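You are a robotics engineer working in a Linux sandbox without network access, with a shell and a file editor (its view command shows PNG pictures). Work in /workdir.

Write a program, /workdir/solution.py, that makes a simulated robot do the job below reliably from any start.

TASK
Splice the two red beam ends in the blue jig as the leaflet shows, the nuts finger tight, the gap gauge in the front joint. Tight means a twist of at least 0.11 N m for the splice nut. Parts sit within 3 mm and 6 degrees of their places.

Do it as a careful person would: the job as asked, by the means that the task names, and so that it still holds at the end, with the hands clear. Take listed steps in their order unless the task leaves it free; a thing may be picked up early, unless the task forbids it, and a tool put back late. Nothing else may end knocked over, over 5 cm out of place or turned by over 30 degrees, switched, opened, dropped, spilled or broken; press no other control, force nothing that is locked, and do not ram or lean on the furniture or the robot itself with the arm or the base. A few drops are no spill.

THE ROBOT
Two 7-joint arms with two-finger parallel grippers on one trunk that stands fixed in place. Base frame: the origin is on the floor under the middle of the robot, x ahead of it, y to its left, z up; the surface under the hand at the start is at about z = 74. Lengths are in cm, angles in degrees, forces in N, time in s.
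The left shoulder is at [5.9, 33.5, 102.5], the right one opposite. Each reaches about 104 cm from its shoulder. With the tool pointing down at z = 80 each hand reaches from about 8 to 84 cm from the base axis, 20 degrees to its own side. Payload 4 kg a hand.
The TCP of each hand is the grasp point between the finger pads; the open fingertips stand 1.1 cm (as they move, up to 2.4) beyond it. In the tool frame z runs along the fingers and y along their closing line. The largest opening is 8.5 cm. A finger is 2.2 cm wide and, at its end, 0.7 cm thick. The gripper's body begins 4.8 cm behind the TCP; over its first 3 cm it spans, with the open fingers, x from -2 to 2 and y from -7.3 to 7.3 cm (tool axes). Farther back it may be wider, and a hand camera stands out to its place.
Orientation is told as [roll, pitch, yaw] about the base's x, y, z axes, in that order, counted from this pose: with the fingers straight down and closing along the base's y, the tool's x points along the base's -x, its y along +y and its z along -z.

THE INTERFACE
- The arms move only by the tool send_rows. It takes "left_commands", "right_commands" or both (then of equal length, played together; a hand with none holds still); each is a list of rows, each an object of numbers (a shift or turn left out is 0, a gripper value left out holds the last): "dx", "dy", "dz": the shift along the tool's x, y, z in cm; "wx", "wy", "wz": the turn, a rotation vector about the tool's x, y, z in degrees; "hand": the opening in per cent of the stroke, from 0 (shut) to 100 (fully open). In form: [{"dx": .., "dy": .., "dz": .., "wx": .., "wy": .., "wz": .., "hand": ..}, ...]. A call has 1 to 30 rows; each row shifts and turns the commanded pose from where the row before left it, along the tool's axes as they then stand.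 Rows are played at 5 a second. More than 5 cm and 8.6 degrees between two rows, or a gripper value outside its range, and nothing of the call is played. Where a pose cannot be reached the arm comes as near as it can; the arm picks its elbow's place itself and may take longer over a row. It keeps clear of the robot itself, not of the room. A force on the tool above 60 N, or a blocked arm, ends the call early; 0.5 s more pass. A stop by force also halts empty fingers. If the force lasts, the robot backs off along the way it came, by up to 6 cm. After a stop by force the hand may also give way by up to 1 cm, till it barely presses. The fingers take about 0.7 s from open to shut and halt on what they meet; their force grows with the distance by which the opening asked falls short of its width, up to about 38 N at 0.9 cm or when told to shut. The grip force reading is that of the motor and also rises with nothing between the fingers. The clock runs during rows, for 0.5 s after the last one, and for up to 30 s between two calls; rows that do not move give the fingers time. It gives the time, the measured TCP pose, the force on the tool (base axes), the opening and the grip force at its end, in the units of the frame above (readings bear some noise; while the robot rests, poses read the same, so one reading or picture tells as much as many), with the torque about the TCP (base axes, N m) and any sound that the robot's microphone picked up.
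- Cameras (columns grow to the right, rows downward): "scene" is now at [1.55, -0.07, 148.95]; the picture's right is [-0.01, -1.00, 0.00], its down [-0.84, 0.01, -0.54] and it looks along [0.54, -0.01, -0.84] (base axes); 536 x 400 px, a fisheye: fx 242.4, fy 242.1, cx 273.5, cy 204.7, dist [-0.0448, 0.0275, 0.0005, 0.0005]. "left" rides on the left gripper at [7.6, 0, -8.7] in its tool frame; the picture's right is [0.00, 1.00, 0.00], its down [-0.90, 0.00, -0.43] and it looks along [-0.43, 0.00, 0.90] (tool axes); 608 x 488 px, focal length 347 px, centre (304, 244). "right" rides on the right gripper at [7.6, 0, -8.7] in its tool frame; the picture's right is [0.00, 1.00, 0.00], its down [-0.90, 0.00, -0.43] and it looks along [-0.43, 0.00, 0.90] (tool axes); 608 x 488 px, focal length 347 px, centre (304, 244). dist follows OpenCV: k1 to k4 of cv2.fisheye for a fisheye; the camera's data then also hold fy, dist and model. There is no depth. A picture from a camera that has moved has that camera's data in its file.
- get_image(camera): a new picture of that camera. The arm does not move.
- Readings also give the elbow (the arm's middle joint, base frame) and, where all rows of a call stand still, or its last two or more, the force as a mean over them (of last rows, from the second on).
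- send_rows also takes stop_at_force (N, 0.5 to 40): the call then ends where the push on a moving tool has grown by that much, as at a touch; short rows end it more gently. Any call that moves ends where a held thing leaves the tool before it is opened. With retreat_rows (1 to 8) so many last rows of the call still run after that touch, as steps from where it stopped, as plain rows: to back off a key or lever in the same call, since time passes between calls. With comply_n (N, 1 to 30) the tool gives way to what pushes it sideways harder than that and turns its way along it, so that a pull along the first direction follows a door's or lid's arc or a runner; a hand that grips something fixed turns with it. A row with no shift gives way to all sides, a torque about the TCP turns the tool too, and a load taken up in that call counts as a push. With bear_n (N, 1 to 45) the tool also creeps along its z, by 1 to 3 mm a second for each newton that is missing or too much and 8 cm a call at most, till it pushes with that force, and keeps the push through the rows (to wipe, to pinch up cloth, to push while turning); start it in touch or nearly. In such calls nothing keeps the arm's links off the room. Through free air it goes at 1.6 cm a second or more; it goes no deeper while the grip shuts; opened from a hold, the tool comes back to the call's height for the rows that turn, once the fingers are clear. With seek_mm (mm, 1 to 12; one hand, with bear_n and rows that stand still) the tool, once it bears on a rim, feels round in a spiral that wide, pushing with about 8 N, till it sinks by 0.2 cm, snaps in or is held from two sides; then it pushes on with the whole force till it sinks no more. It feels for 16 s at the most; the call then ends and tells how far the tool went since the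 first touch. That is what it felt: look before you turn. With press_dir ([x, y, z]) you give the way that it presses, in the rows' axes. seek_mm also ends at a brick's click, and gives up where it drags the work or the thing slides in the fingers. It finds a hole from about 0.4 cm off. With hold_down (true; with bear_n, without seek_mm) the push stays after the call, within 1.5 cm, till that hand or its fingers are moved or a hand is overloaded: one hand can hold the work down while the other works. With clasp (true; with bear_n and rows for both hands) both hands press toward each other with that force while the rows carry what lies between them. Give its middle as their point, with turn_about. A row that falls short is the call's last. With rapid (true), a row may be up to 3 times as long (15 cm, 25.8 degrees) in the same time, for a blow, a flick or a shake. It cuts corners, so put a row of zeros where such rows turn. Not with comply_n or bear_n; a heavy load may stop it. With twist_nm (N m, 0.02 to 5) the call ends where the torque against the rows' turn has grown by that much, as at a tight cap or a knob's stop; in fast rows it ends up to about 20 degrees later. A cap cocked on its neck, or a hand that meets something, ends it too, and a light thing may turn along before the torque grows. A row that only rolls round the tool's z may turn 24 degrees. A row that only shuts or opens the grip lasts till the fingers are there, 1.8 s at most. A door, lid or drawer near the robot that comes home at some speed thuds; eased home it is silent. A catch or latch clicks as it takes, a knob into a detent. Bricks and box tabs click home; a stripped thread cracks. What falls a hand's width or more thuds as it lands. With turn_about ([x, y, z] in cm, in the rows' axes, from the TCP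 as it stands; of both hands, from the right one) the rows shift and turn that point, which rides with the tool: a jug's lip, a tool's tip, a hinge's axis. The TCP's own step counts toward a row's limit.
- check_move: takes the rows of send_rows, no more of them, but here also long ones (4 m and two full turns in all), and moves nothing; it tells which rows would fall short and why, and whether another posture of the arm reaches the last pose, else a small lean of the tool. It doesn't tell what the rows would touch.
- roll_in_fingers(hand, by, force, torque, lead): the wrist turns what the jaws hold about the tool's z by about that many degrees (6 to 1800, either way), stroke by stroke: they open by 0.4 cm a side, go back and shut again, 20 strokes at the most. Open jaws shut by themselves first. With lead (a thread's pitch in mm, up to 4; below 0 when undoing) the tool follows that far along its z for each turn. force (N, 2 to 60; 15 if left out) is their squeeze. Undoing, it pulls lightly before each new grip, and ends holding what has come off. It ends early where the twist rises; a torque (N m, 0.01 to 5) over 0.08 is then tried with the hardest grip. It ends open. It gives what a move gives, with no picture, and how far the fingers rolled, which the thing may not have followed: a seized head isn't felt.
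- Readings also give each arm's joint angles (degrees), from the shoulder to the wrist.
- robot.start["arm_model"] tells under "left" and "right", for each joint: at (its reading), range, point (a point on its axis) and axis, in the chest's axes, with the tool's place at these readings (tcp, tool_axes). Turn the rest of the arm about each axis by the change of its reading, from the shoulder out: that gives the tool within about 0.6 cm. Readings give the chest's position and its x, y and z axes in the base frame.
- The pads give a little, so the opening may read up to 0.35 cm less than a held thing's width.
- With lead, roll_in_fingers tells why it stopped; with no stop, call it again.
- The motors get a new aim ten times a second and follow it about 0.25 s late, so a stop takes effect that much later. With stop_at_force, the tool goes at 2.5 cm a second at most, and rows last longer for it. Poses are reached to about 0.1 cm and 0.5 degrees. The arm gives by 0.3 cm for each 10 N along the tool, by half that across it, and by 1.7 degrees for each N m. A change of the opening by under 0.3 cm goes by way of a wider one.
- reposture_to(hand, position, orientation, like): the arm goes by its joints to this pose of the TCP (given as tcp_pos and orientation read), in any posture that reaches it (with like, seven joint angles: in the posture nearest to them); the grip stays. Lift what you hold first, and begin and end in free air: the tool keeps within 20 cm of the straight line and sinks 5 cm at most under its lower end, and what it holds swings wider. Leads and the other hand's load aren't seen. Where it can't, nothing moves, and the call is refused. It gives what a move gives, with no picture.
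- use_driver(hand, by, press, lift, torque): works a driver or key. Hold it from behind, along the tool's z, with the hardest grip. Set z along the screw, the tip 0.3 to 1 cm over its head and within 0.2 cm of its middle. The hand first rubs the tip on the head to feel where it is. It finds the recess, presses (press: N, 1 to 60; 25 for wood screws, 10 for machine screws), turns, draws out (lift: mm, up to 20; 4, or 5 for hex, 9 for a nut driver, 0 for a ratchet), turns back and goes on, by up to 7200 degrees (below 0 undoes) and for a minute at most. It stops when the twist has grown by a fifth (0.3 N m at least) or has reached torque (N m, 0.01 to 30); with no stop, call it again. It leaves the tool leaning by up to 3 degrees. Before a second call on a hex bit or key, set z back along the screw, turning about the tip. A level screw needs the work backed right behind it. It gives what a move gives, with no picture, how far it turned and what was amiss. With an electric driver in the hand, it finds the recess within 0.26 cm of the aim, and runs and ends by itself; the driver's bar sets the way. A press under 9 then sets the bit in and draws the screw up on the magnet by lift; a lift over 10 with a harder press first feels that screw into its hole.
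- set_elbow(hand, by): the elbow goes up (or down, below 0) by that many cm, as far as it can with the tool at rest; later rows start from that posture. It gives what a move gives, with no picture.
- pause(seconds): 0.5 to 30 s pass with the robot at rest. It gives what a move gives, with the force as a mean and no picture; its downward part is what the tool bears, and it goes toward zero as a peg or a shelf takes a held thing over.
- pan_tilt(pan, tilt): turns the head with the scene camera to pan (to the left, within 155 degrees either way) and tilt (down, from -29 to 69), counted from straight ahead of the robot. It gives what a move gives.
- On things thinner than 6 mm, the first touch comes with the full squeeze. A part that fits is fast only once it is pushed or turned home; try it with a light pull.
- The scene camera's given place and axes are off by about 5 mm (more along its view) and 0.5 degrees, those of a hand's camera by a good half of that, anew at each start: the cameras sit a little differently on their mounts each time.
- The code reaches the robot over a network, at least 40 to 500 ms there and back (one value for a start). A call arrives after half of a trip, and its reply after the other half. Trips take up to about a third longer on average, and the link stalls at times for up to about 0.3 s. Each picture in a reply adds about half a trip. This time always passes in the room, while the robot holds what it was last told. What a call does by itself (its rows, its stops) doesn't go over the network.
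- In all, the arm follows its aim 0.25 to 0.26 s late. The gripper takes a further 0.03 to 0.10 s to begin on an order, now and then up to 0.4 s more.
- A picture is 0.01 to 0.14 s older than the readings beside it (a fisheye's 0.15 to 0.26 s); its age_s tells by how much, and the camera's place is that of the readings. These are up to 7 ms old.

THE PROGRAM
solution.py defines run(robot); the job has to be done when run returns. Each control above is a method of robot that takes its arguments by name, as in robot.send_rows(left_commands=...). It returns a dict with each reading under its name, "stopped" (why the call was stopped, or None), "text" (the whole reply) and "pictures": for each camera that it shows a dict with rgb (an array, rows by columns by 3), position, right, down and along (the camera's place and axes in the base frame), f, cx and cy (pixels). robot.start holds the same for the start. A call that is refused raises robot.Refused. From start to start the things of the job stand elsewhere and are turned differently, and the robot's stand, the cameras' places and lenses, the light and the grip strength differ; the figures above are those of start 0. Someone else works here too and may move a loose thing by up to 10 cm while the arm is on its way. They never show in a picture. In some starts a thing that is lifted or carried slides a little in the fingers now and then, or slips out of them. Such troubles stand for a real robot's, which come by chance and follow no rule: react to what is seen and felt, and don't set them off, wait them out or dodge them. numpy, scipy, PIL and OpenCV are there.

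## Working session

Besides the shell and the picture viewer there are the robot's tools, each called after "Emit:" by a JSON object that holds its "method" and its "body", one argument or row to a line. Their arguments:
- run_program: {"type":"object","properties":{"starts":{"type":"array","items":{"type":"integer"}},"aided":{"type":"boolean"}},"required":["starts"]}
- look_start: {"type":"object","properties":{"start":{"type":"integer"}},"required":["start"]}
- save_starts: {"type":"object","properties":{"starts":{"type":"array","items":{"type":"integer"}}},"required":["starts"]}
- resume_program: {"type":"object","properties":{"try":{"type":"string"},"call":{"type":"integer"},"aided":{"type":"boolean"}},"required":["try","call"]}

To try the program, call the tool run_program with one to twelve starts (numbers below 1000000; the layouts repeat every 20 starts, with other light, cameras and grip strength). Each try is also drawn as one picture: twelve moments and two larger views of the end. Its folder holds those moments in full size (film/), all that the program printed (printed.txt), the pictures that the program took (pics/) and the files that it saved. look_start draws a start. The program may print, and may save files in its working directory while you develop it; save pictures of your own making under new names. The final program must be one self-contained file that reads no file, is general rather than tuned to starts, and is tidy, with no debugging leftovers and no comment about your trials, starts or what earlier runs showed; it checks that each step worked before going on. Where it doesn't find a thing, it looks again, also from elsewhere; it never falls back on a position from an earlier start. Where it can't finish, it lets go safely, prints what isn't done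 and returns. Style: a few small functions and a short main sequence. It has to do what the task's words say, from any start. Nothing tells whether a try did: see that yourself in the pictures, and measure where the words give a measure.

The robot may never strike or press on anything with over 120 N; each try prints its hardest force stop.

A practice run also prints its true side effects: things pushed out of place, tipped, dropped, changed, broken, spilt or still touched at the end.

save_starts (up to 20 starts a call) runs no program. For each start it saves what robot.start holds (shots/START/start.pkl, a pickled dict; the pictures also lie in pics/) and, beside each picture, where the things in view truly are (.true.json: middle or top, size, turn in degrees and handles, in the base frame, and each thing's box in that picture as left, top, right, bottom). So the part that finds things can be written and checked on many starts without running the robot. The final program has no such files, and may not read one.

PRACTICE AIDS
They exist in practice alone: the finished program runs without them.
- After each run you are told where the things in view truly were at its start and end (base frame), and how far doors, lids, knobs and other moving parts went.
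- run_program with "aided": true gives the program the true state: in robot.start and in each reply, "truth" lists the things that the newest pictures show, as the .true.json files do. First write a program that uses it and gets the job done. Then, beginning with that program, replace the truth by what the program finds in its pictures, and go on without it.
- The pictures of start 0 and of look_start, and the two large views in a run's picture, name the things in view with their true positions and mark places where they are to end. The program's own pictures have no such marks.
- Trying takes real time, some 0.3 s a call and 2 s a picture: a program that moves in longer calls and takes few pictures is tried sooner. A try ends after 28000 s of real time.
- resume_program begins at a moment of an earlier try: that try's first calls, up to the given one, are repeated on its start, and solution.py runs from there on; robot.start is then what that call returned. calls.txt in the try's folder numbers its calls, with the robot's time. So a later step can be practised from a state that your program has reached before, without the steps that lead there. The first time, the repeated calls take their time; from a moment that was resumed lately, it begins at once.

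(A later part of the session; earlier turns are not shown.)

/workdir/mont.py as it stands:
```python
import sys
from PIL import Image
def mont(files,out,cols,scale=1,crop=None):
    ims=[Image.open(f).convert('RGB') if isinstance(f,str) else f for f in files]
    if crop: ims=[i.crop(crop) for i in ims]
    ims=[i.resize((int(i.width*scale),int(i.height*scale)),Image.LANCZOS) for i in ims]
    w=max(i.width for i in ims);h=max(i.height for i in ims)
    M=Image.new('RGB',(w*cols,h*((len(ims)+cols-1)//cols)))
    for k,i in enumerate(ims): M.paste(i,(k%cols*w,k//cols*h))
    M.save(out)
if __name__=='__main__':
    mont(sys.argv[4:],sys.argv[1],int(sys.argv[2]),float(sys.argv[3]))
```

View /workdir/tmp/a.png

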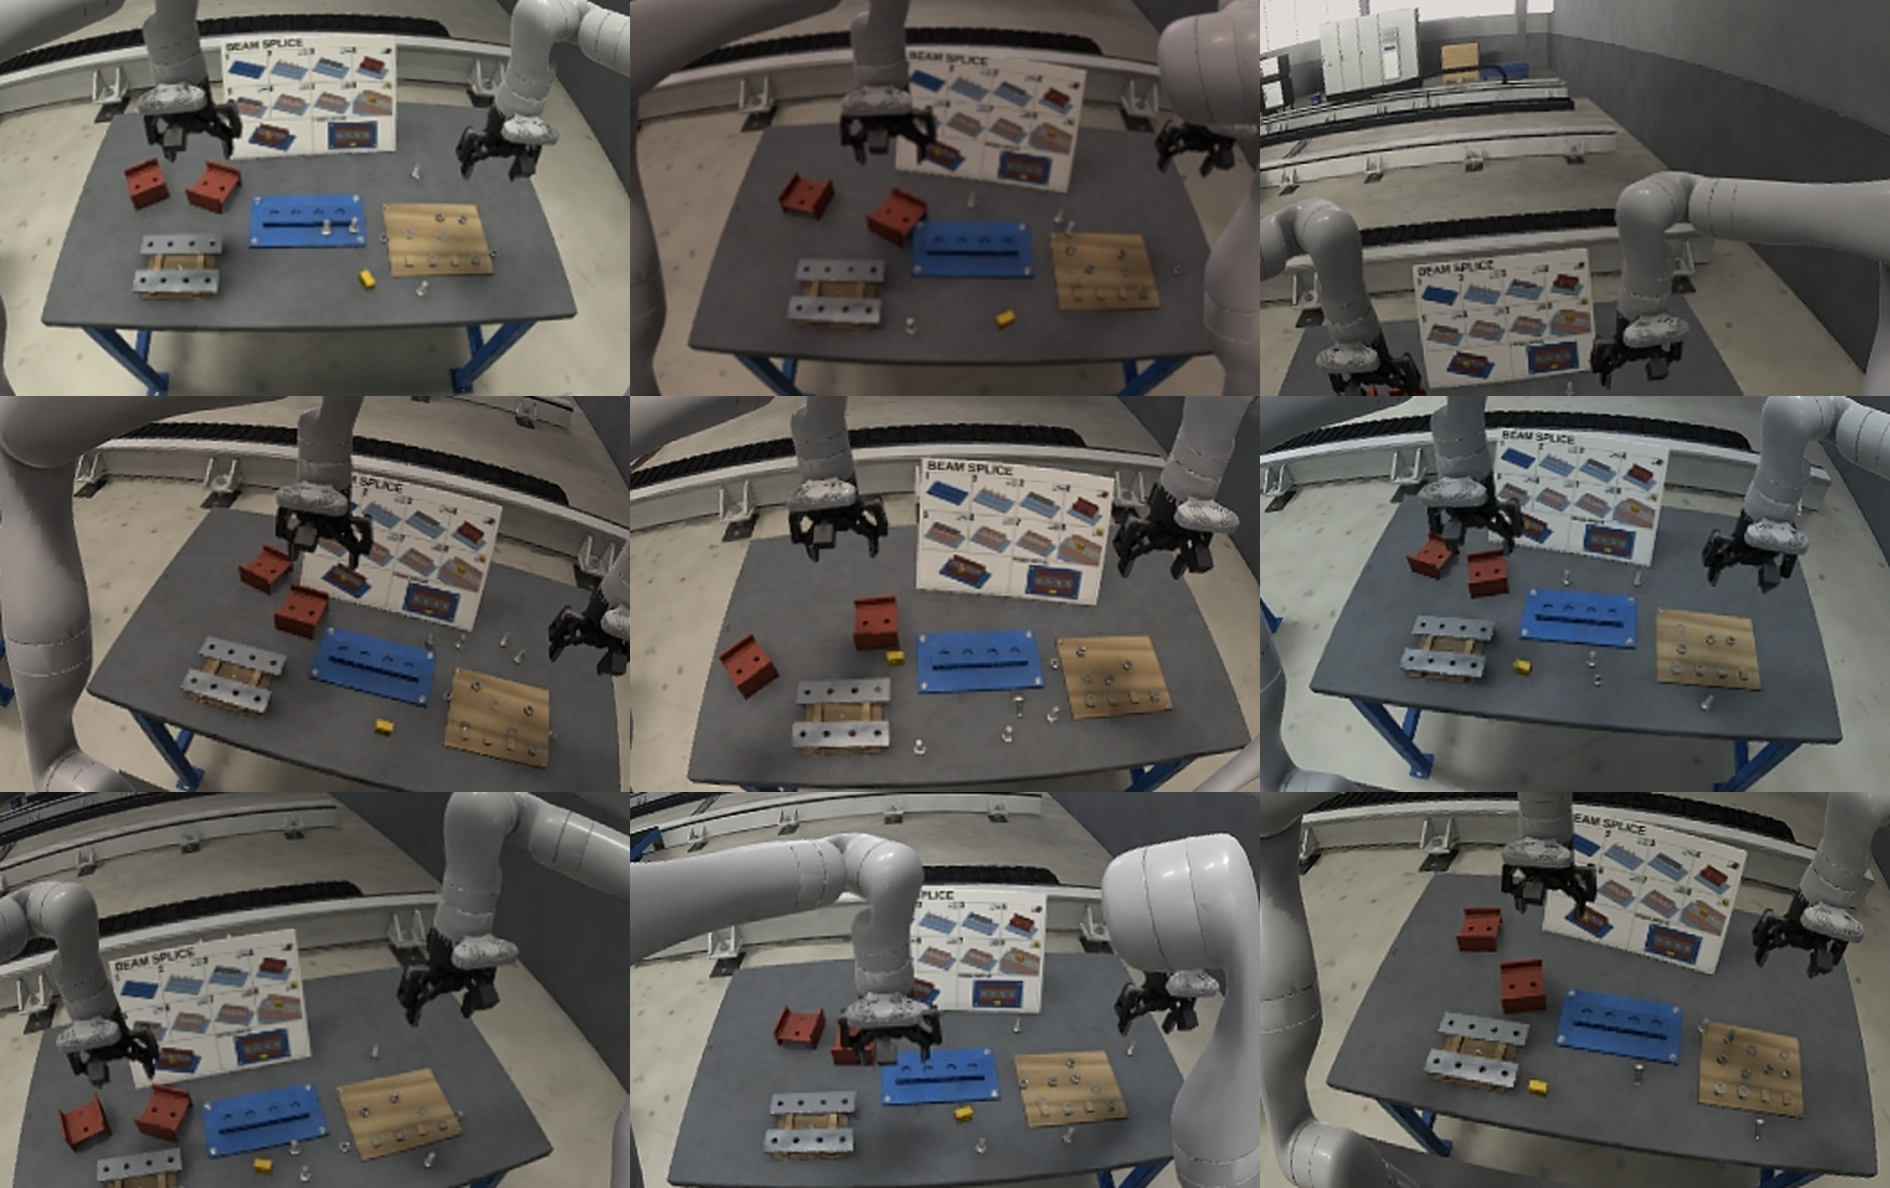

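View /workdir/tmp/b.png

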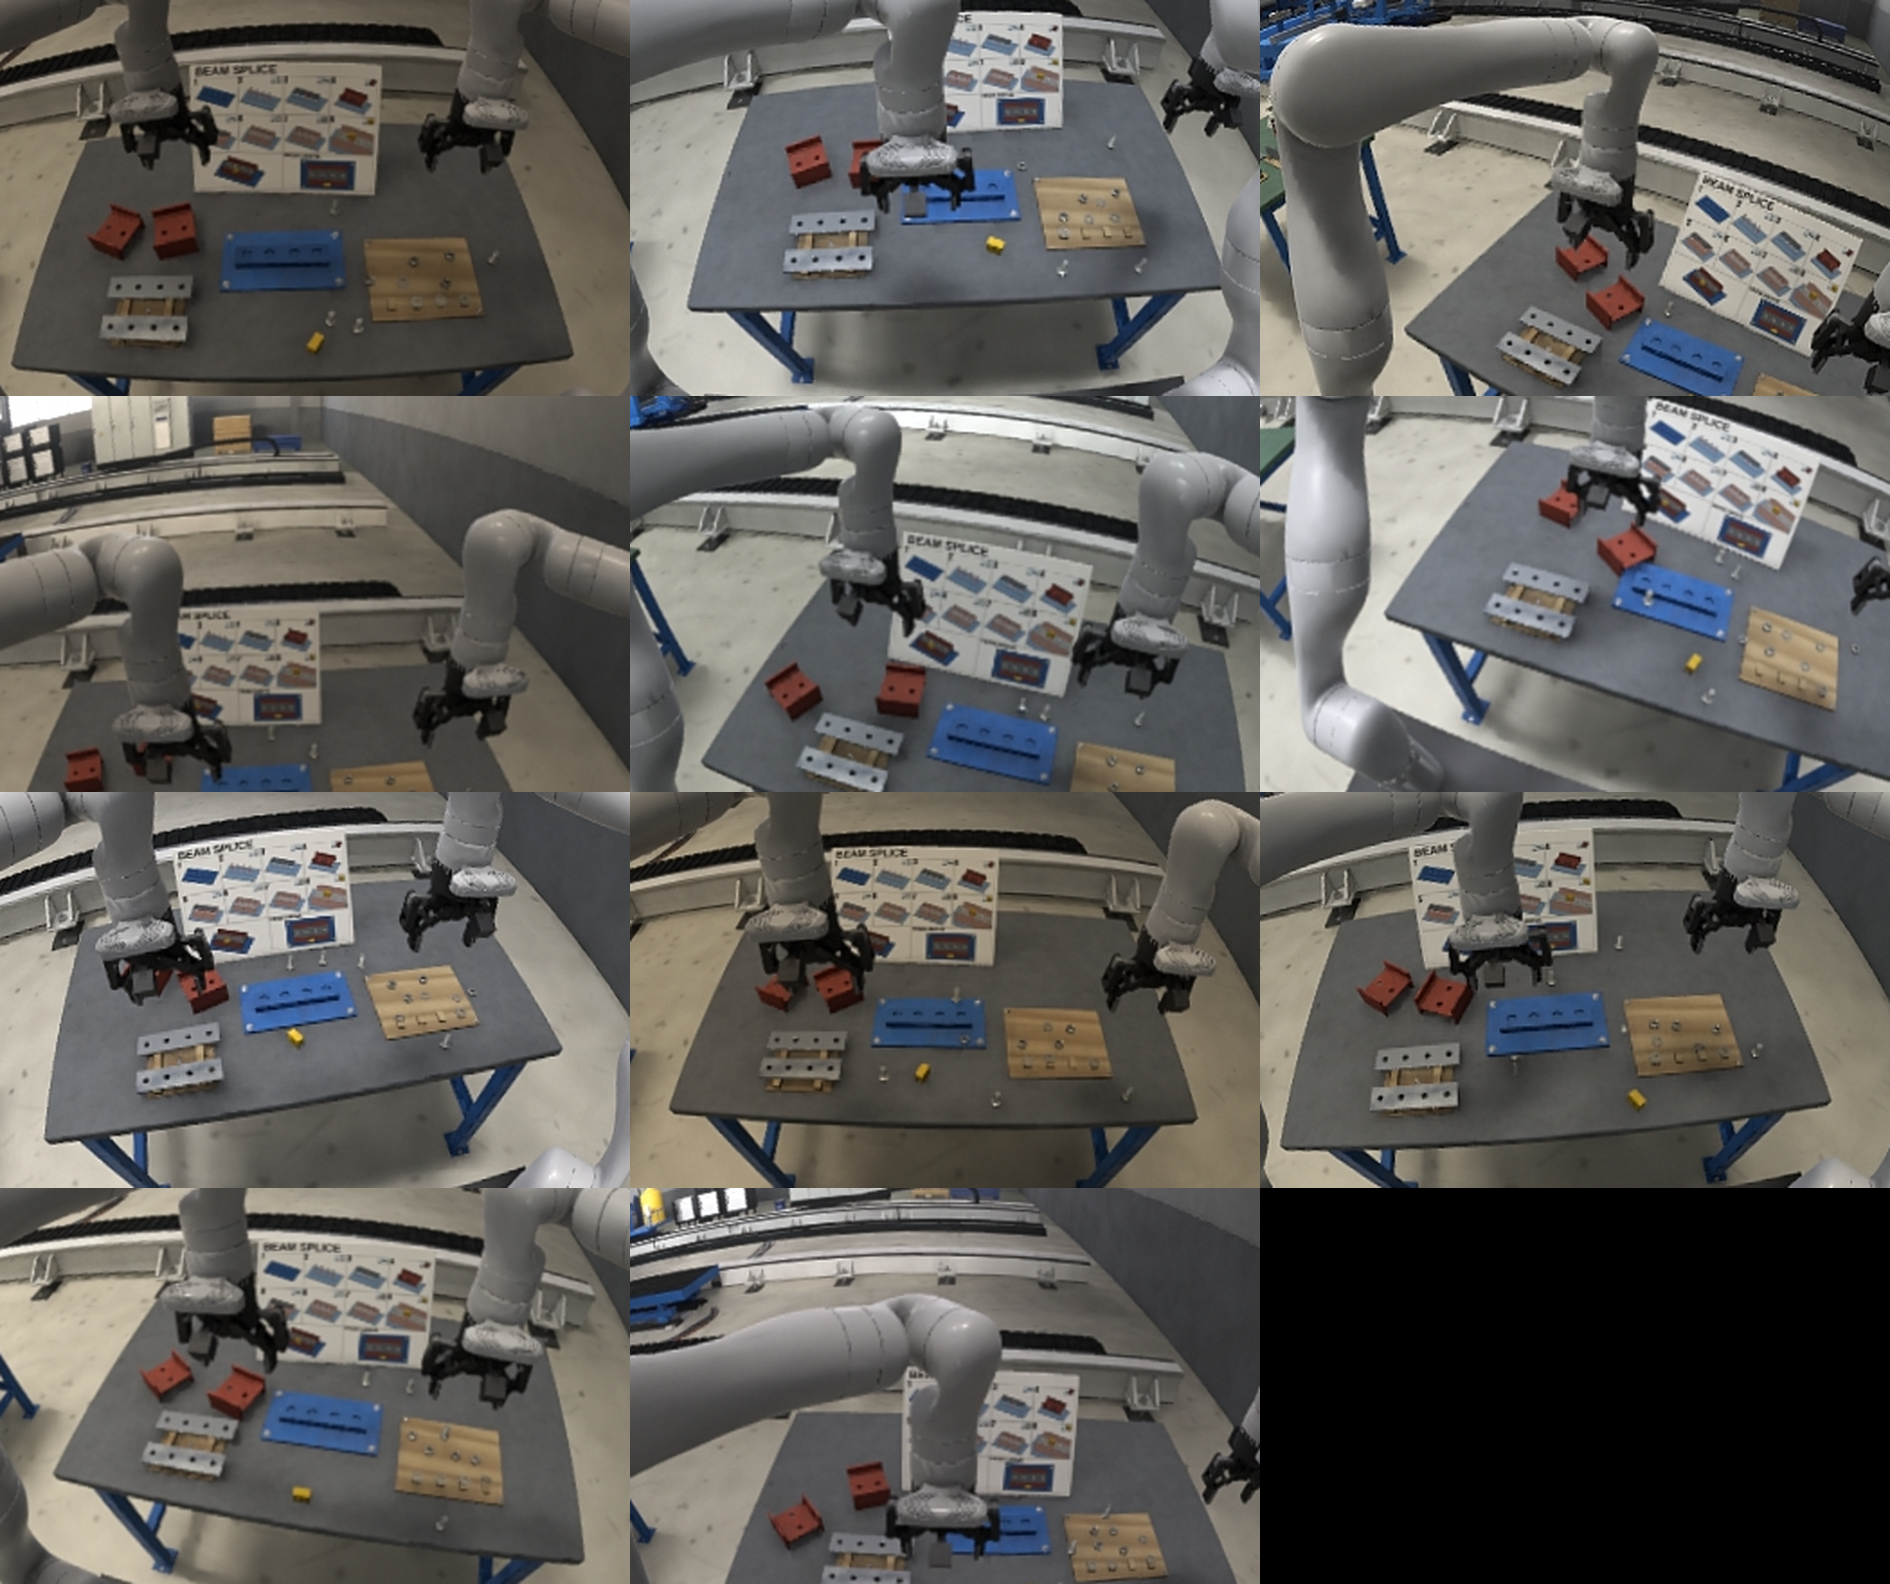

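```bash
cd /workdir; cat > tab.py <<'E'
import json,pickle,numpy as np
for s in range(20):
    T=json.load(open(f'shots/{s}/pics/000_scene.true.json'))['things']
    d=pickle.load(open(f'shots/{s}/start.pkl','rb'))
    print('==',s,'f',d['pictures']['left']['f'],d['pictures']['right']['f'],d['pictures']['left']['rgb'].shape[:2],'chest',d['chest position'][2])
    for n in ['splice bolt','splice washer','splice nut','cover plate','beam end','gap gauge']:
        print(' ',n[-6:],' | '.join('%.0f %.0f %.1f y%d'%(*t['centre'],t['yaw'])+(' T%d'%t['tilt'] if t['tilt'] else '') for t in T if t['name']==n))
E
python3 tab.py
```

```text
== 0 f 346.6 346.6 (488, 608) chest 102.48
  e bolt 56 -4 76.9 y151 | 42 -23 75.9 y109 | 74 -27 75.9 y39 | 57 -10 76.9 y75
  washer 56 -22 74.9 y-76 | 49 -26 75.7 y-90 | 55 -30 74.9 y-60 | 49 -36 75.7 y-90
  ce nut 55 -16 75.0 y159 T37 | 60 -30 75.3 y-98 | 60 -36 75.3 y-68
   plate 44 27 76.3 y-90 | 53 27 76.3 y-90
  am end 71 39 76.7 y-65 | 69 22 76.7 y-113
   gauge 44 -12 75.4 y-155
== 1 f 346.6 346.6 (488, 608) chest 102.47
  e bolt 68 -5 75.9 y47 | 59 -26 76.7 y49 | 64 -25 75.9 y89
  washer 45 -26 75.5 y-90 T35 | 50 -25 74.9 y-78 | 49 -38 74.9 y-74 | 44 -41 75.7 y-90
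  ce nut 54 -26 75.3 y-100 | 50 -30 75.3 y-65 | 54 -38 75.3 y-67 | 50 -52 74.5 y-41
   plate 39 22 76.3 y-90 | 48 22 76.3 y-90
  am end 68 33 76.7 y163 | 62 11 76.7 y59
   gauge 38 -11 75.4 y-64
== 2 f 346.6 346.6 (488, 608) chest 102.49
  e bolt 45 -3 75.9 y-160 | 59 -25 76.7 y-169 | 70 -13 75.9 y-83 | 50 -39 75.9 y18
  washer 49 -16 75.7 y-90 | 49 -21 75.7 y-90 | 49 -26 75.7 y-90 | 48 -31 75.7 y-88
  ce nut 60 -15 75.3 y-162 | 56 -19 75.3 y-100 | 53 -24 75.3 y-61
   plate 44 32 76.3 y-90 | 53 32 76.3 y-90
  am end 69 38 76.7 y-169 | 67 25 76.7 y-90
   gauge 50 17 75.4 y89
== 3 f 346.6 346.6 (488, 608) chest 102.47
  e bolt 65 -6 74.8 y84 T97 | 66 -13 75.9 y166 | 66 -27 75.9 y-176 | 70 -23 75.9 y-69
  washer 52 -22 74.9 y-88 | 45 -16 75.5 y-85 T30 | 47 -26 74.9 y-99 | 44 -31 75.7 y-90
  ce nut 51 -12 75.0 y62 T35 | 56 -17 75.3 y-73 | 53 -30 75.3 y-86
   plate 39 32 76.3 y-90 | 48 32 76.3 y-90
  am end 74 36 76.7 y-108 | 63 24 76.7 y-94
   gauge 40 0 75.4 y-92
== 4 f 346.6 346.6 (488, 608) chest 102.47
  e bolt 33 -14 75.9 y46 | 39 -17 74.8 y92 T97 | 36 -23 75.9 y-72
  washer 39 -31 75.7 y-90 | 39 -36 75.7 y-90 | 44 -32 74.9 y-83 | 39 -46 75.7 y-93
  ce nut 48 -26 74.5 y88 | 50 -32 75.3 y120 | 47 -42 75.3 y-32 | 43 -36 75.3 y-92
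   plate 34 17 76.3 y-90 | 43 17 76.3 y-90
  am end 50 38 76.7 y130 | 59 11 76.7 y-87
   gauge 51 7 75.4 y-86
== 5 f 346.6 346.6 (488, 608) chest 102.48
  e bolt 41 -22 75.9 y-167 | 72 -8 75.9 y-169 | 70 9 75.9 y-15 | 49 1 75.9 y-175
  washer 48 -16 75.7 y-87 | 49 -21 75.7 y-90 | 49 -26 75.7 y-90 | 59 -17 74.9 y-106
  ce nut 44 -0 74.5 y-3 | 54 -17 75.3 y141 | 57 -24 75.3 y37
   plate 44 32 76.3 y-90 | 53 32 76.3 y-90
  am end 75 44 76.7 y73 | 69 28 76.7 y-73
   gauge 45 15 75.4 y-100
== 6 f 346.6 346.6 (488, 608) chest 102.48
  e bolt 40 -10 75.9 y115 | 36 -35 75.9 y110 | 67 -34 75.9 y-84 | 46 -10 75.9 y175
  washer 44 -26 75.7 y-90 | 44 -31 75.7 y-90 | 49 -38 74.9 y-85 | 44 -41 75.7 y-90
  ce nut 44 -20 74.5 y25 | 51 -26 75.3 y-92 | 53 -33 75.3 y-46
   plate 39 22 76.3 y-90 | 48 22 76.3 y-90
  am end 61 35 76.7 y-162 | 60 16 76.7 y-117
   gauge 43 -3 75.4 y-112
== 7 f 346.6 346.6 (488, 608) chest 102.49
  e bolt 64 -52 75.9 y-93 | 42 -30 75.9 y34 | 73 -25 75.9 y-76 | 42 -12 75.9 y-72
  washer 52 -26 74.9 y-84 | 49 -31 75.7 y-90 | 54 -39 74.9 y-107 | 49 -41 75.7 y-90
  ce nut 56 -23 75.3 y86 | 56 -29 75.3 y-47 | 61 -35 75.3 y-52
   plate 44 22 76.3 y-90 | 53 22 76.3 y-90
  am end 75 28 76.7 y-10 | 70 14 76.7 y-93
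   gauge 49 -9 75.4 y-75
== 8 f 346.6 346.6 (488, 608) chest 102.48
  e bolt 52 -17 76.7 y-21 | 32 -30 74.8 y-100 T97 | 39 -5 74.8 y-85 T97 | 51 -23 76.7 y-52
  washer 39 -21 75.7 y-90 | 39 -26 75.7 y-90 | 50 -36 74.9 y-113 | 49 -28 74.9 y-89
  ce nut 46 -22 75.3 y-109 | 43 -27 75.3 y128 | 45 -32 75.3 y-78
   plate 34 27 76.3 y-90 | 43 27 76.3 y-90
  am end 70 36 76.7 y-82 | 55 22 76.7 y-73
   gauge 33 13 75.4 y-92
== 9 f 346.6 346.6 (488, 608) chest 102.47
  e bolt 34 -9 75.9 y94 | 62 -6 75.9 y-156 | 48 -40 75.9 y86 | 36 -4 75.9 y13
  washer 44 -19 74.9 y-107 | 39 -21 75.7 y-90 | 39 -26 75.7 y-90 | 39 -31 75.7 y-90
  ce nut 44 -12 75.3 y101 | 48 -22 75.3 y-156 | 50 -30 75.3 y-94
   plate 34 32 76.3 y-90 | 43 32 76.3 y-90
  am end 58 43 76.7 y-113 | 57 28 76.7 y-77
   gauge 31 -1 75.4 y147
== 10 f 346.6 346.6 (488, 608) chest 102.48
  e bolt 40 -42 75.9 y-96 | 76 -45 75.9 y68 | 72 -4 75.9 y-61 | 40 -24 75.9 y21
  washer 49 -26 75.7 y-90 | 57 -37 74.9 y-89 | 52 -33 74.9 y-103 | 53 -39 74.9 y-82
  ce nut 68 -20 74.5 y-78 | 58 -32 75.3 y-48 | 53 -27 75.3 y26
   plate 44 22 76.3 y-90 | 53 22 76.3 y-90
  am end 71 30 76.7 y110 | 69 14 76.7 y-90
   gauge 46 -11 75.4 y65
== 11 f 346.6 346.6 (488, 608) chest 102.48
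  e bolt 71 18 75.9 y131 | 45 14 75.9 y-79 | 42 2 75.9 y57 | 41 -18 75.9 y144
  washer 49 -11 75.7 y-90 | 58 -21 74.9 y-90 | 49 -21 75.7 y-90 | 61 -17 74.9 y-86
  ce nut 60 -13 75.3 y-97 | 55 -15 75.3 y-65 | 54 -20 75.3 y-34
   plate 44 37 76.3 y-90 | 53 37 76.3 y-90
  am end 76 44 76.7 y-115 | 66 30 76.7 y-116
   gauge 49 5 75.4 y-22
== 12 f 346.6 346.6 (488, 608) chest 102.48
  e bolt 57 -42 75.9 y-78 | 82 1 75.9 y-97 | 53 9 75.9 y-31 | 75 -9 75.9 y-115
  washer 54 -16 75.7 y-90 | 60 -15 74.9 y-90 | 54 -26 75.7 y-90 | 54 -31 75.7 y-90
  ce nut 66 -16 75.3 y18 | 59 -20 75.3 y-59 | 64 -26 75.3 y-75
   plate 49 32 76.3 y-90 | 58 32 76.3 y-90
  am end 69 47 76.7 y-75 | 75 30 76.7 y86
   gauge 48 2 75.4 y-38
== 13 f 346.6 346.6 (488, 608) chest 102.48
  e bolt 32 11 75.9 y-58 | 63 -26 75.9 y8 | 61 1 74.8 y95 T97 | 59 -4 75.9 y-75
  washer 42 -16 74.9 y-88 | 43 -27 74.9 y-100 | 39 -26 75.7 y-90 | 39 -31 75.7 y-90
  ce nut 51 -20 75.3 y-75 | 50 -26 75.3 y-111 | 45 -21 75.3 y-54
   plate 34 32 76.3 y-90 | 43 32 76.3 y-90
  am end 48 51 76.7 y-28 | 56 27 76.7 y-83
   gauge 36 4 75.4 y-54
== 14 f 346.6 346.6 (488, 608) chest 102.48
  e bolt 72 -12 75.9 y-102 | 56 5 76.9 y-11 | 39 -12 75.9 y-102
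  washer 60 -26 74.9 y-95 | 54 -32 74.9 y-101 | 60 -35 74.9 y-86 | 49 -36 75.7 y-90
  ce nut 55 -16 74.9 y141 T30 | 54 -23 75.3 y-94 | 60 -21 75.3 y-35 | 63 -45 74.5 y-152
   plate 44 27 76.3 y-90 | 53 27 76.3 y-90
  am end 78 32 76.7 y-104 | 68 14 76.7 y-127
   gauge 45 -7 75.4 y160
== 15 f 346.6 346.6 (488, 608) chest 102.5
  e bolt 76 -11 75.9 y-43 | 76 -19 75.9 y-177 | 47 -39 75.9 y-21 | 73 -28 75.9 y-19
  washer 55 -31 75.7 y-99 T15 | 61 -40 74.9 y-98 | 59 -47 74.9 y-89 | 54 -46 75.7 y-90
  ce nut 65 -33 75.3 y-125 | 60 -35 75.3 y19 | 65 -41 75.3 y15
   plate 49 17 76.3 y-90 | 58 17 76.3 y-89
  am end 80 25 76.7 y-23 | 72 11 76.7 y-72
   gauge 54 -8 75.4 y30
== 16 f 346.6 346.6 (488, 608) chest 102.48
  e bolt 46 -37 75.9 y-64 | 50 14 75.9 y109 | 71 -1 76.9 y79 | 45 -9 75.9 y-139
  washer 54 -16 75.7 y-90 | 55 -21 75.7 y-97 | 64 -22 74.9 y-56 | 54 -31 75.7 y-90
  ce nut 59 -3 75.5 y172 | 59 -15 75.3 y127 | 59 -24 75.3 y-105
   plate 51 32 76.3 y-89 | 58 32 76.3 y-90
  am end 75 42 76.7 y-114 | 74 27 76.7 y-58
   gauge 50 6 75.4 y-26
== 17 f 346.6 346.6 (488, 608) chest 102.48
  e bolt 76 -19 75.9 y0 | 45 7 74.8 y-93 T97 | 66 -2 75.9 y-14 | 43 -44 75.9 y-152
  washer 44 -21 75.7 y-90 | 48 -22 74.9 y-89 | 46 -31 75.4 y-90 T27 | 44 -36 75.7 y-90
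  ce nut 52 -16 75.0 y78 T90 | 52 -22 75.3 y-93 | 51 -27 75.3 y-40
   plate 39 27 76.3 y-90 | 48 27 76.3 y-90
  am end 68 37 76.7 y-126 | 63 22 76.7 y157
   gauge 35 -16 75.4 y-148
== 18 f 346.6 346.6 (488, 608) chest 102.49
  e bolt 74 2 75.9 y-36 | 39 -17 75.9 y-15 | 73 -8 75.9 y-126 | 60 -17 76.7 y-25
  washer 49 -11 75.7 y-90 | 49 -16 75.7 y-90 | 49 -21 75.7 y-92 | 51 -26 75.4 y-90 T27
  ce nut 59 -10 75.3 y-91 | 56 -13 75.3 y-80 | 56 -19 75.3 y44
   plate 44 37 76.3 y-90 | 53 37 76.3 y-90
  am end 66 50 76.7 y-128 | 63 30 76.7 y-110
   gauge 41 11 75.4 y90
== 19 f 346.6 346.6 (488, 608) chest 102.48
  e bolt 46 -45 75.9 y-87 | 48 -22 75.9 y27 | 58 -27 76.7 y139 | 69 -38 76.7 y84
  washer 54 -31 75.7 y-90 | 54 -36 75.7 y-90 | 61 -46 74.9 y-92 | 55 -46 75.7 y-94
  ce nut 64 -34 75.3 y-71 | 64 -39 75.3 y79 | 58 -40 75.3 y-37
   plate 49 17 76.3 y-90 | 58 17 76.3 y-90
  am end 63 36 76.7 y-138 | 76 20 76.7 y109
   gauge 47 -16 75.4 y-26
```

```bash
cd /workdir; cat > base.py <<'E'
import numpy as np, cv2, os, pickle, time
from scipy.spatial.transform import Rotation as Rot
R0=np.diag([-1.,1.,-1.])
def ori(roll=0,pitch=0,yaw=0): return Rot.from_euler('xyz',[roll,pitch,yaw],degrees=True).as_matrix()@R0
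class Arm:
    def __init__(s,robot,side,st):
        s.robot=robot;s.side=side;s.st=st
    @property
    def last(s): return s.st['last']
    @property
    def p(s): return np.array(s.last[s.side+'_tcp_pos'])
    @property
    def R(s): return ori(*s.last[s.side+'_orientation'])
    def get(s,k): return np.array(s.last[s.side+'_'+k])
    def send(s,rows,**kw):
        r=s.robot.send_rows(**{s.side+'_commands':rows},**kw); s.st['last']=r; return r
    def rows(s,p,R=None,step=4.5,turn=8.,p0=None,Ra=None,n=None):
        p0=s.p if p0 is None else p0; Ra=s.R if Ra is None else Ra
        R=Ra if R is None else R
        w=Rot.from_matrix(Ra.T@R).as_rotvec(degrees=True); d=np.array(p,float)-p0
        n=n or int(max(1,np.ceil(np.linalg.norm(d)/step),np.ceil(np.linalg.norm(w)/turn)))
        out=[]
        for i in range(n):
            Ri=Ra@Rot.from_rotvec(w*i/n,degrees=True).as_matrix()
            out.append(dict(zip(['dx','dy','dz','wx','wy','wz'],map(float,[*(Ri.T@d/n),*(w/n)]))))
        return out
    def go(s,p,R=None,hand=None,step=4.5,turn=8.,**kw):
        rows=s.rows(p,R,step,turn)
        if hand is not None: rows[0]['hand']=hand/8.5*100
        for i in range(0,len(rows),30):
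            r=s.send(rows[i:i+30],**kw)
            if r['stopped']: break
        return r
    def grip(s,w): return s.send([{'hand':w/8.5*100}])
    def show(s,tag=''):
        l=s.last;d=s.side
        print(tag,'t',l['time'],l[d+'_tcp_pos'],l[d+'_orientation'],'F',l[d+'_contact_force'],'M',l[d+'_wrist_torque'],'w',l[d+'_gripper_width'],l[d+'_gripper_force'],l['stopped'])
    def pic(s,name=None):
        r=s.robot.get_image(camera=s.side); P=r['pictures'][s.side]
        P['truth']=r.get('truth'); P['tcp']=s.p; P['R']=s.R; P['side']=s.side; P['w']=float(s.get('gripper_width'))
        if name: pickle.dump(P,open(name+'.pkl','wb'))
        return P
def arms(robot):
    st={'last':robot.start}
    return Arm(robot,'left',st),Arm(robot,'right',st)
E
cat > e1.py <<'E'
def run(robot):
    print(os.getcwd(), os.listdir('.'), os.path.exists('/workdir/base.py'))
    L,R=arms(robot)
    print(robot.start.get('truth'))
    r=L.go([68,6,100],ori(0,-30,0)); print(r['text']); print(r.keys(), r['pictures'].keys())
    r=robot.get_image(camera='left'); print(r['text'],r.keys())
    for y in (14,2,-10):
        for z,x in ((100,80),(90,75)):
            L.go([x,y,z],ori(0,-35,0)); L.show(); L.pic()
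E
cat base.py e1.py > solution.py
```

```text
(no output)
```

Emit:
{"method": "run_program", "body": {
  "starts": [0],
  "aided": true
}}

```text
start 0: the program ran to its end; ended at 13 s after 14 calls; force stops 0; side effects: none; picture: runs/003_start0/film.png
truly, at the start (base frame, cm): splice bolt middle [56.4, -4.1, 76.9], turned 151.0 degrees; splice washer middle [55.8, -22.2, 74.9], turned -76.0 degrees; splice bolt middle [41.8, -22.8, 75.9], turned 109.0 degrees; splice washer middle [48.7, -26.0, 75.7], turned -90.0 degrees; splice bolt middle [74.1, -26.6, 75.9], turned 39.0 degrees; splice washer middle [55.2, -29.8, 74.9], turned -60.0 degrees; splice bolt middle [56.9, -9.9, 76.9], turned 75.0 degrees; splice washer middle [48.7, -36.0, 75.7], turned -90.0 degrees; cover plate middle [44.0, 27.0, 76.3], turned -90.0 degrees; beam end middle [71.0, 39.1, 76.7], turned -65.0 degrees; cover plate middle [53.0, 27.0, 76.3], turned -90.0 degrees; beam end middle [68.8, 21.5, 76.7], turned -113.0 degrees; gap gauge middle [43.9, -11.6, 75.4], turned -155.0 degrees; splice nut middle [54.7, -16.4, 75.0], turned 159.0 degrees; splice nut middle [60.1, -30.0, 75.3], turned -98.0 degrees; splice nut middle [59.7, -35.5, 75.3], turned -68.0 degrees
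truly, at the end (base frame, cm): splice bolt middle [56.4, -4.1, 76.9], turned 151.0 degrees; splice washer middle [55.8, -22.2, 74.9], turned -76.0 degrees; splice bolt middle [41.8, -22.8, 75.9], turned 109.0 degrees; splice washer middle [48.7, -26.0, 75.7], turned -90.0 degrees; splice bolt middle [74.1, -26.6, 75.9], turned 39.0 degrees; splice washer middle [55.2, -29.8, 74.9], turned -60.0 degrees; splice bolt middle [56.9, -9.9, 76.9], turned 75.0 degrees; splice washer middle [48.7, -36.0, 75.7], turned -90.0 degrees; cover plate middle [44.0, 27.0, 76.3], turned -90.0 degrees; beam end middle [71.0, 39.1, 76.7], turned -65.0 degrees; cover plate middle [53.0, 27.0, 76.3], turned -90.0 degrees; beam end middle [68.8, 21.5, 76.7], turned -113.0 degrees; gap gauge middle [43.9, -11.6, 75.4], turned -155.0 degrees; splice nut middle [54.7, -16.4, 75.0], turned 159.0 degrees; splice nut middle [60.1, -30.0, 75.3], turned -98.0 degrees; splice nut middle [59.7, -35.5, 75.3], turned -68.0 degrees
ntre': [43.9, -11.6, 75.4], 'size': [3.2, 1.7, 2.8], 'yaw': -155.0, 'tilt': 0, 'foot_top_z': [74.0, 76.8]}, {'name': 'splice nut', 'centre': [54.7, -16.4, 75.0], 'size': [1.9, 2.2, 1.0], 'yaw': 159.0, 'tilt': 37, 'foot_top_z': [73.7, 76.2]}, {'name': 'splice nut', 'centre': [60.1, -30.0, 75.3], 'size': [1.9, 2.2, 1.0], 'yaw': -98.0, 'tilt': 0, 'foot_top_z': [74.8, 75.8]}, {'name': 'splice nut', 'centre': [59.7, -35.5, 75.3], 'size': [1.9, 2.2, 1.0], 'yaw': -68.0, 'tilt': 0, 'foot_top_z': [74.8, 75.8]}]
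time: 1.8
left_tcp_pos: [68.14, 5.85, 100.15]
left_orientation: [0.0, -30.1, -0.1]
left_contact_force: [-0.1, 0.0, -0.1]
left_wrist_torque: [0.02, 0.0, 0.03]
left_gripper_width: 8.5
left_gripper_force: 0.0
left_joint angles: [13.3, 38.8, -31.5, 72.7, 45.5, 54.3, 124.0]
left_elbow: [31.33, 27.62, 135.62]
right_tcp_pos: [51.25, -31.81, 99.51]
right_orientation: [0.0, 0.0, 0.0]
right_contact_force: [-0.2, 0.7, 0.8]
right_wrist_torque: [-0.01, 0.01, -0.02]
right_gripper_width: 8.52
right_gripper_force: 0.1
right_joint angles: [-33.6, 33.1, -57.5, 87.1, 28.4, 75.5, 153.1]
right_elbow: [24.05, -46.26, 137.87]
left joints allow a turn about the tool's z of: [60.0, -360.0]
chest position: [0.0, -0.0, 102.48]
chest axes: [[1.0, -0.0001, 0.0], [0.0001, 1.0, 0.0], [0.0, 0.0, 1.0]]
head pan, tilt: [-0.6, 57.4]
dict_keys(['stopped', 'text', 'time', 'left_tcp_pos', 'left_orientation', 'left_contact_force', 'left_wrist_torque', 'left_gripper_width', 'left_gripper_force', 'left_joint angles', 'left_elbow', 'right_tcp_pos', 'right_orientation', 'right_contact_force', 'right_wrist_torque', 'right_gripper_width', 'right_gripper_force', 'right_joint angles', 'right_elbow', "left joints allow a turn about the tool's z of", 'chest position', 'chest axes', 'head pan, tilt', 'truth', 'pictures']) dict_keys([])
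taken dict_keys(['stopped', 'text', 'taken', 'truth', 'pictures'])
 t 3.3 [79.93, 13.84, 99.93] [-0.2, -34.9, 0.0] F [0.0, -0.6, -0.4] M [0.07, -0.05, 0.05] w 8.5 0.0 None
 t 4.7 [74.87, 14.18, 90.11] [0.0, -35.0, 0.1] F [-0.6, -0.6, -1.0] M [0.0, 0.01, 0.01] w 8.5 0.1 None
 t 6.9 [80.01, 2.19, 99.88] [0.0, -35.0, 0.1] F [0.7, 0.3, -0.5] M [0.02, 0.02, -0.02] w 8.5 0.1 None
 t 8.2 [75.19, 2.08, 90.19] [-0.1, -35.3, 0.2] F [0.0, 0.4, 1.8] M [0.02, 0.05, 0.0] w 8.5 0.1 None
 t 10.5 [79.58, -9.44, 99.06] [0.0, -35.0, 0.1] F [0.1, 0.2, 0.0] M [-0.03, -0.01, 0.0] w 8.5 0.1 None
 t 12.9 [75.03, -9.89, 89.93] [0.1, -35.0, -0.3] F [0.0, -0.4, 0.8] M [-0.02, 0.0, 0.02] w 8.5 0.0 None
```

```bash
cd /workdir; ls -R runs/003_start0; head -c 300 runs/003_start0/printed.txt; cat runs/003_start0/calls.txt; python3 -c "
from mont import *
import glob
f=sorted(glob.glob('runs/003_start0/pics/*left.png'))[1:]
mont([Image.open(x).rotate(180) for x in f],'tmp/a.png',3,1)
"
```

```text
runs/003_start0:
calls.txt
film
film.png
pics
printed.txt
solution.py

runs/003_start0/film:
00_0s.png
01_0s.png
02_7s.png
03_7s.png
04_7s.png
05_7s.png
06_13s.png
07_13s.png
08_13s.png
09_13s.png
10_13s.png
11_13s.png

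runs/003_start0/pics:
000_left.json
000_left.png
000_right.json
000_right.png
000_scene.json
000_scene.png
002_left.json
002_left.png
004_left.json
004_left.png
006_left.json
006_left.png
009_left.json
009_left.png
011_left.json
011_left.png
013_left.json
013_left.png
016_left.json
016_left.png
/workdir/runs/003_start0 ['.link', 'solution.py', 'printed.txt', 'pics'] True
[{'name': 'splice bolt', 'centre': [56.4, -4.1, 76.9], 'size': [1.9, 2.2, 3.8], 'yaw': 151.0, 'tilt': 0, 'foot_top_z': [75.0, 78.8]}, {'name': 'splice washer', 'centre': [55.8, -22.2, 74.9], 'size': [2.4, 2.3, 0.2], 'yaw':1 1.8 s send_rows
2 1.9 s get_image
3 3.3 s send_rows
4 3.3 s get_image
5 4.7 s send_rows
6 4.8 s get_image
7 6.9 s send_rows
8 7.0 s get_image
9 8.2 s send_rows
10 8.2 s get_image
11 10.5 s send_rows
12 10.5 s get_image
13 12.9 s send_rows
14 13.0 s get_image
```

View /workdir/tmp/a.png

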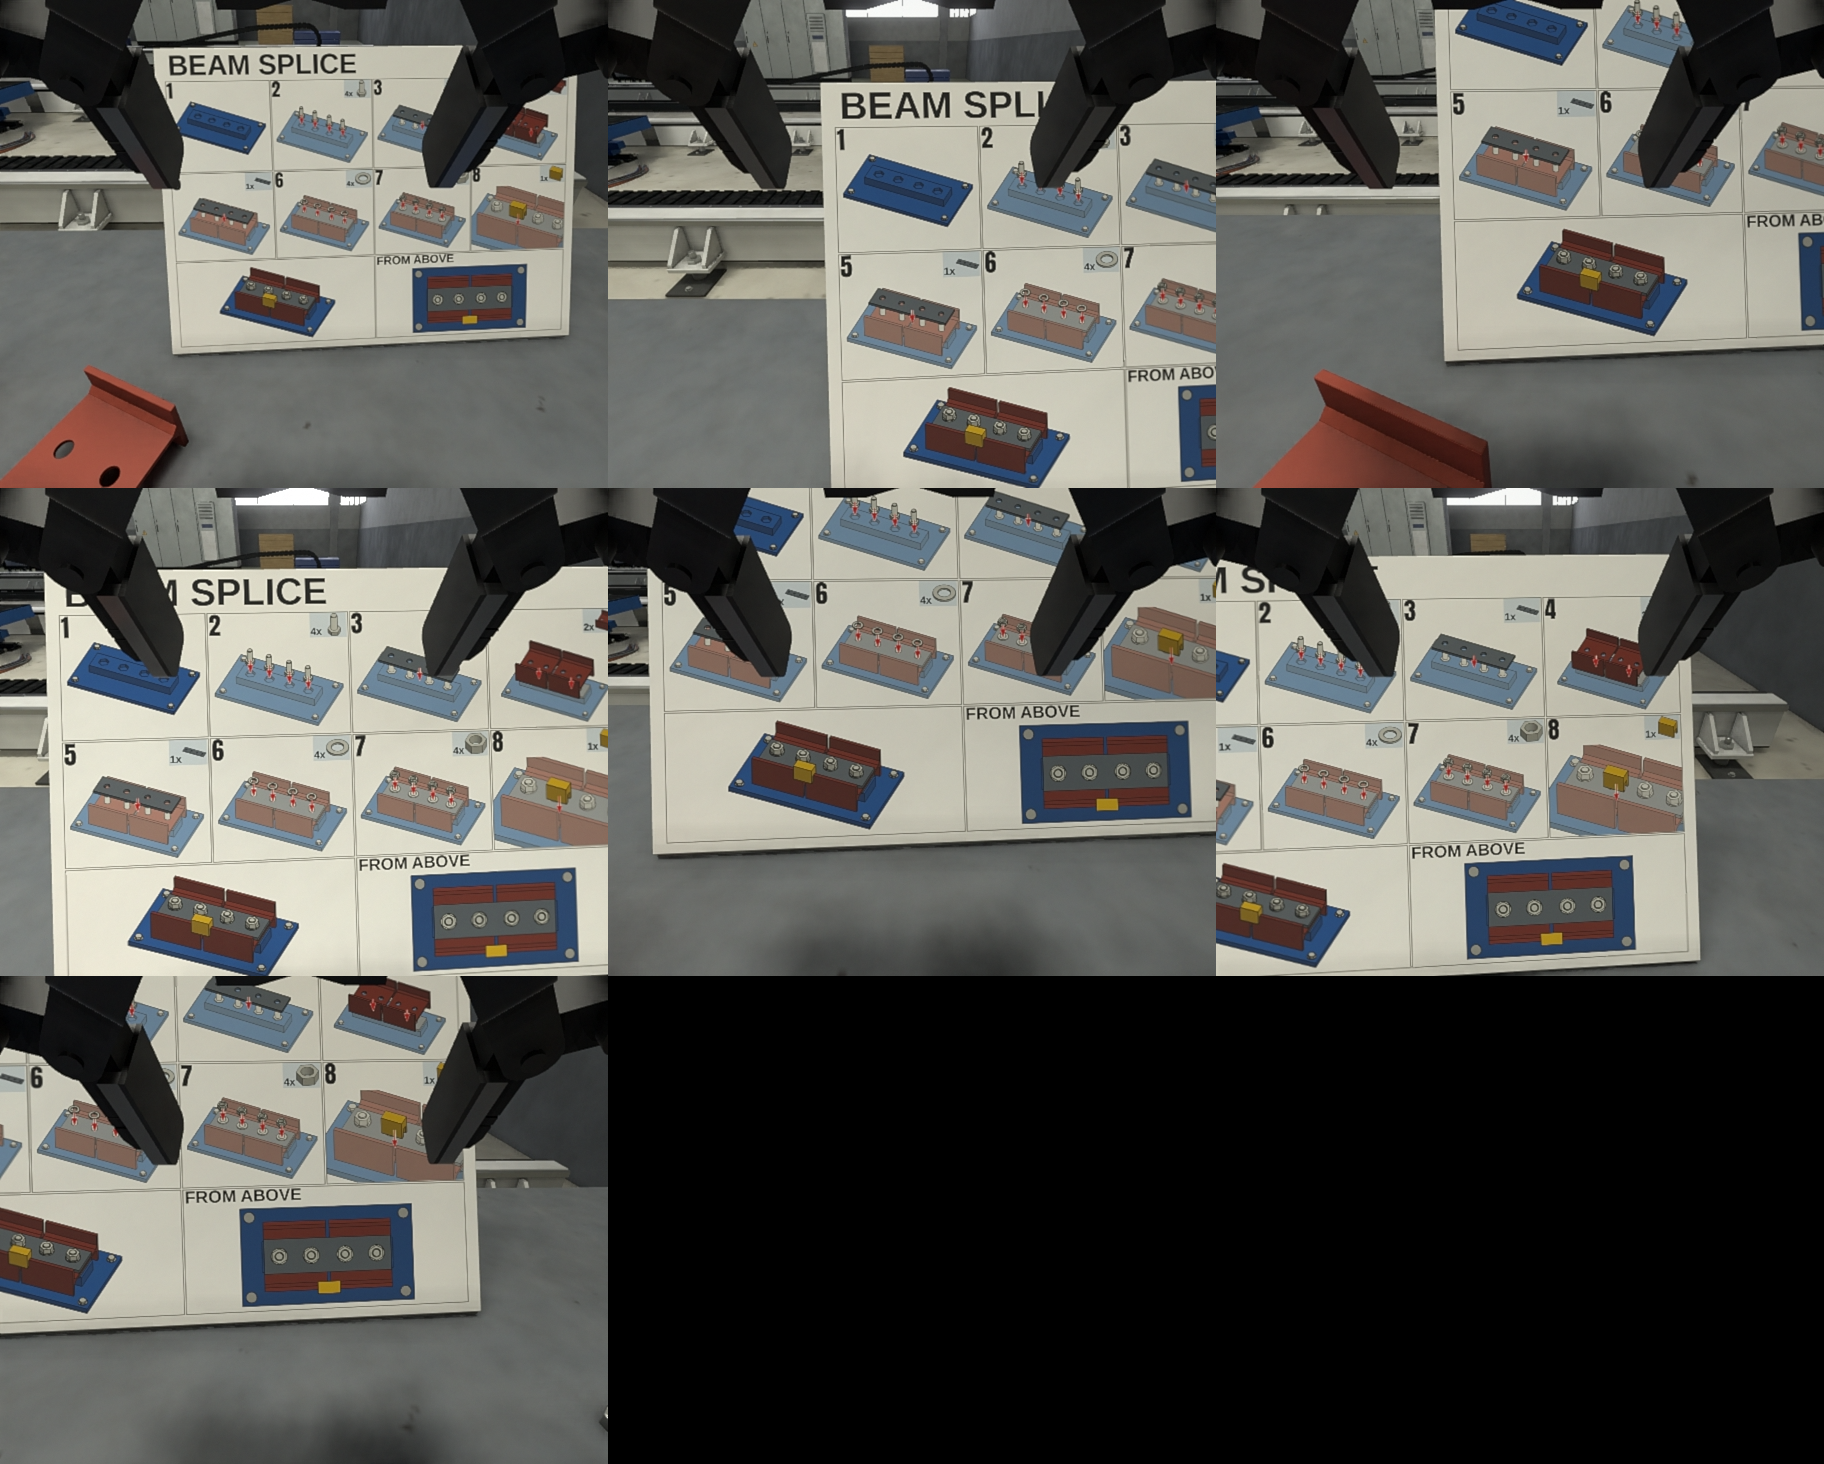

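View /workdir/runs/003_start0/film.png

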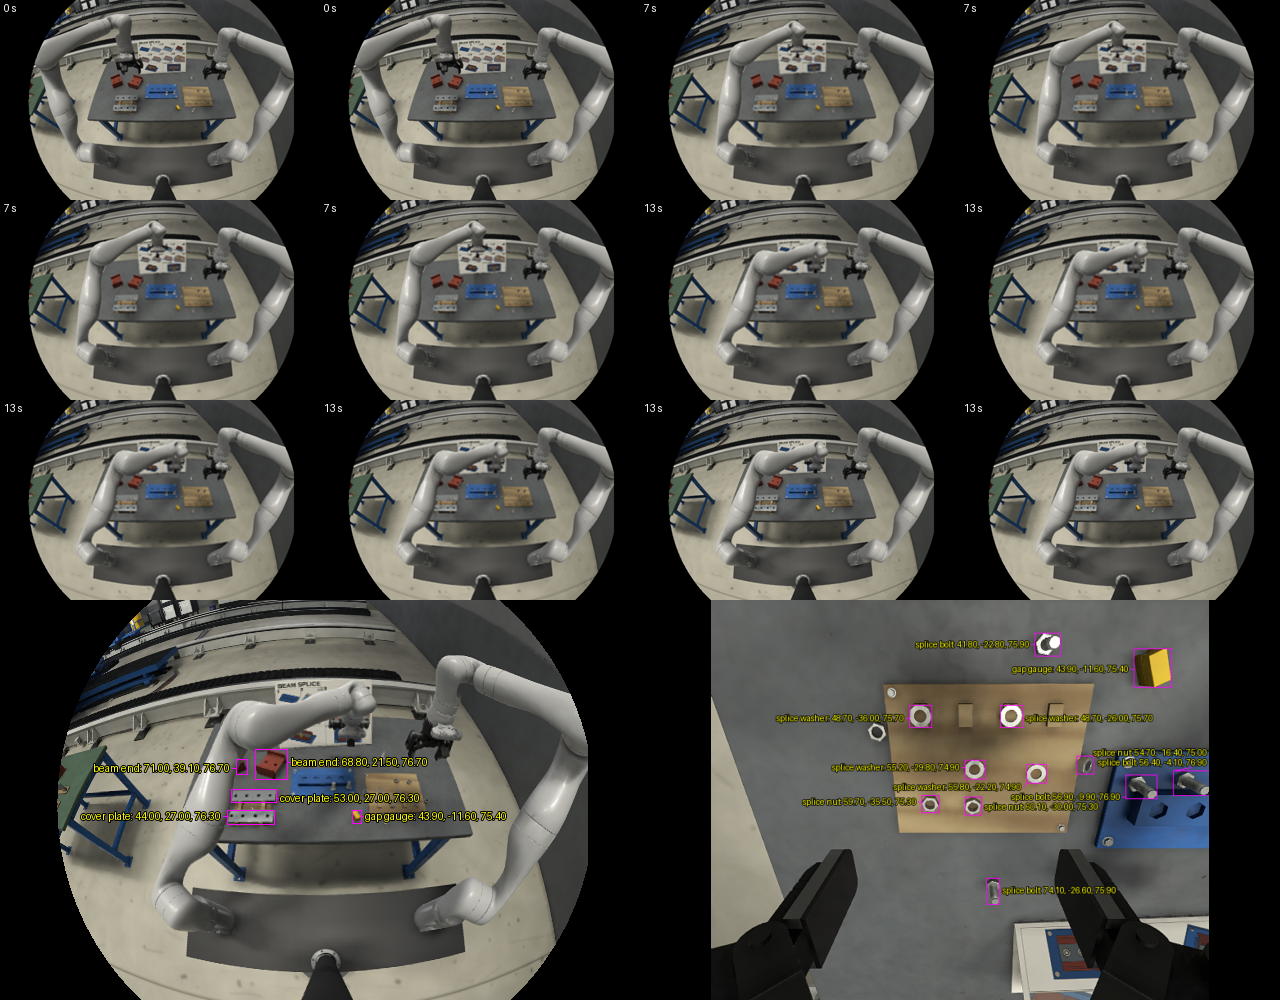

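```bash
cd /workdir; cat > geo.py <<'E'
import numpy as np, json, cv2, pickle
from PIL import Image
def load(f):
    if f.endswith('.pkl'): return pickle.load(open(f,'rb'))
    P=json.load(open(f.replace('.png','.json')))
    for k in ('position','right','down','along'): P[k]=np.array(P[k])
    P['rgb']=np.array(Image.open(f).convert('RGB')); return P
def ray(P,u,v): return P['along']+P['right']*(u-P['cx'])/P['f']+P['down']*(v-P['cy'])/P['f']
def onz(P,u,v,z):
    d=ray(P,u,v); return P['position']+d*(z-P['position'][2])/d[2]
def proj(P,X):
    d=np.asarray(X,float)-P['position']; z=d@P['along']
    return np.stack([P['cx']+P['f']*(d@P['right'])/z,P['cy']+P['f']*(d@P['down'])/z],-1)
def tri(obs):
    A=np.zeros((3,3));b=np.zeros(3)
    for P,u,v in obs:
        d=ray(P,u,v);d/=np.linalg.norm(d);M=np.eye(3)-np.outer(d,d);A+=M;b+=M@P['position']
    return np.linalg.solve(A,b)
E
python3 -c "
from geo import *
A=load('runs/003_start0/pics/011_left.png');B=load('runs/003_start0/pics/009_left.png');C=load('runs/003_start0/pics/016_left.png')
r=lambda P,u,v:(P,607-u,487-v)
print(onz(*r(A,654-608,857-488),74), onz(*r(C,480,1314-976),74))
print('final',tri([r(A,803-608,770-488),r(B,201,925-488)]))
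print('above',tri([r(A,1107-608,804-488),r(B,496,951-488)]))
print('8',tri([r(A,1170-608,641-488),r(B,558,792-488)]))
print('topleft',tri([r(load('runs/003_start0/pics/004_left.png'),821-608,83),r(B,44,568-488)]))
"
```

```text
[79.98658247 19.37136499 74.        ] [ 82.5431947  -22.84302239  74.        ]
final [83.14513582  9.4449433  78.90596464]
above [ 82.99150125 -11.82316857  76.12268731]
8 [ 88.70114054 -16.28853937  86.26432796]
topleft [ 95.10199704  20.18980084 100.54887686]
```

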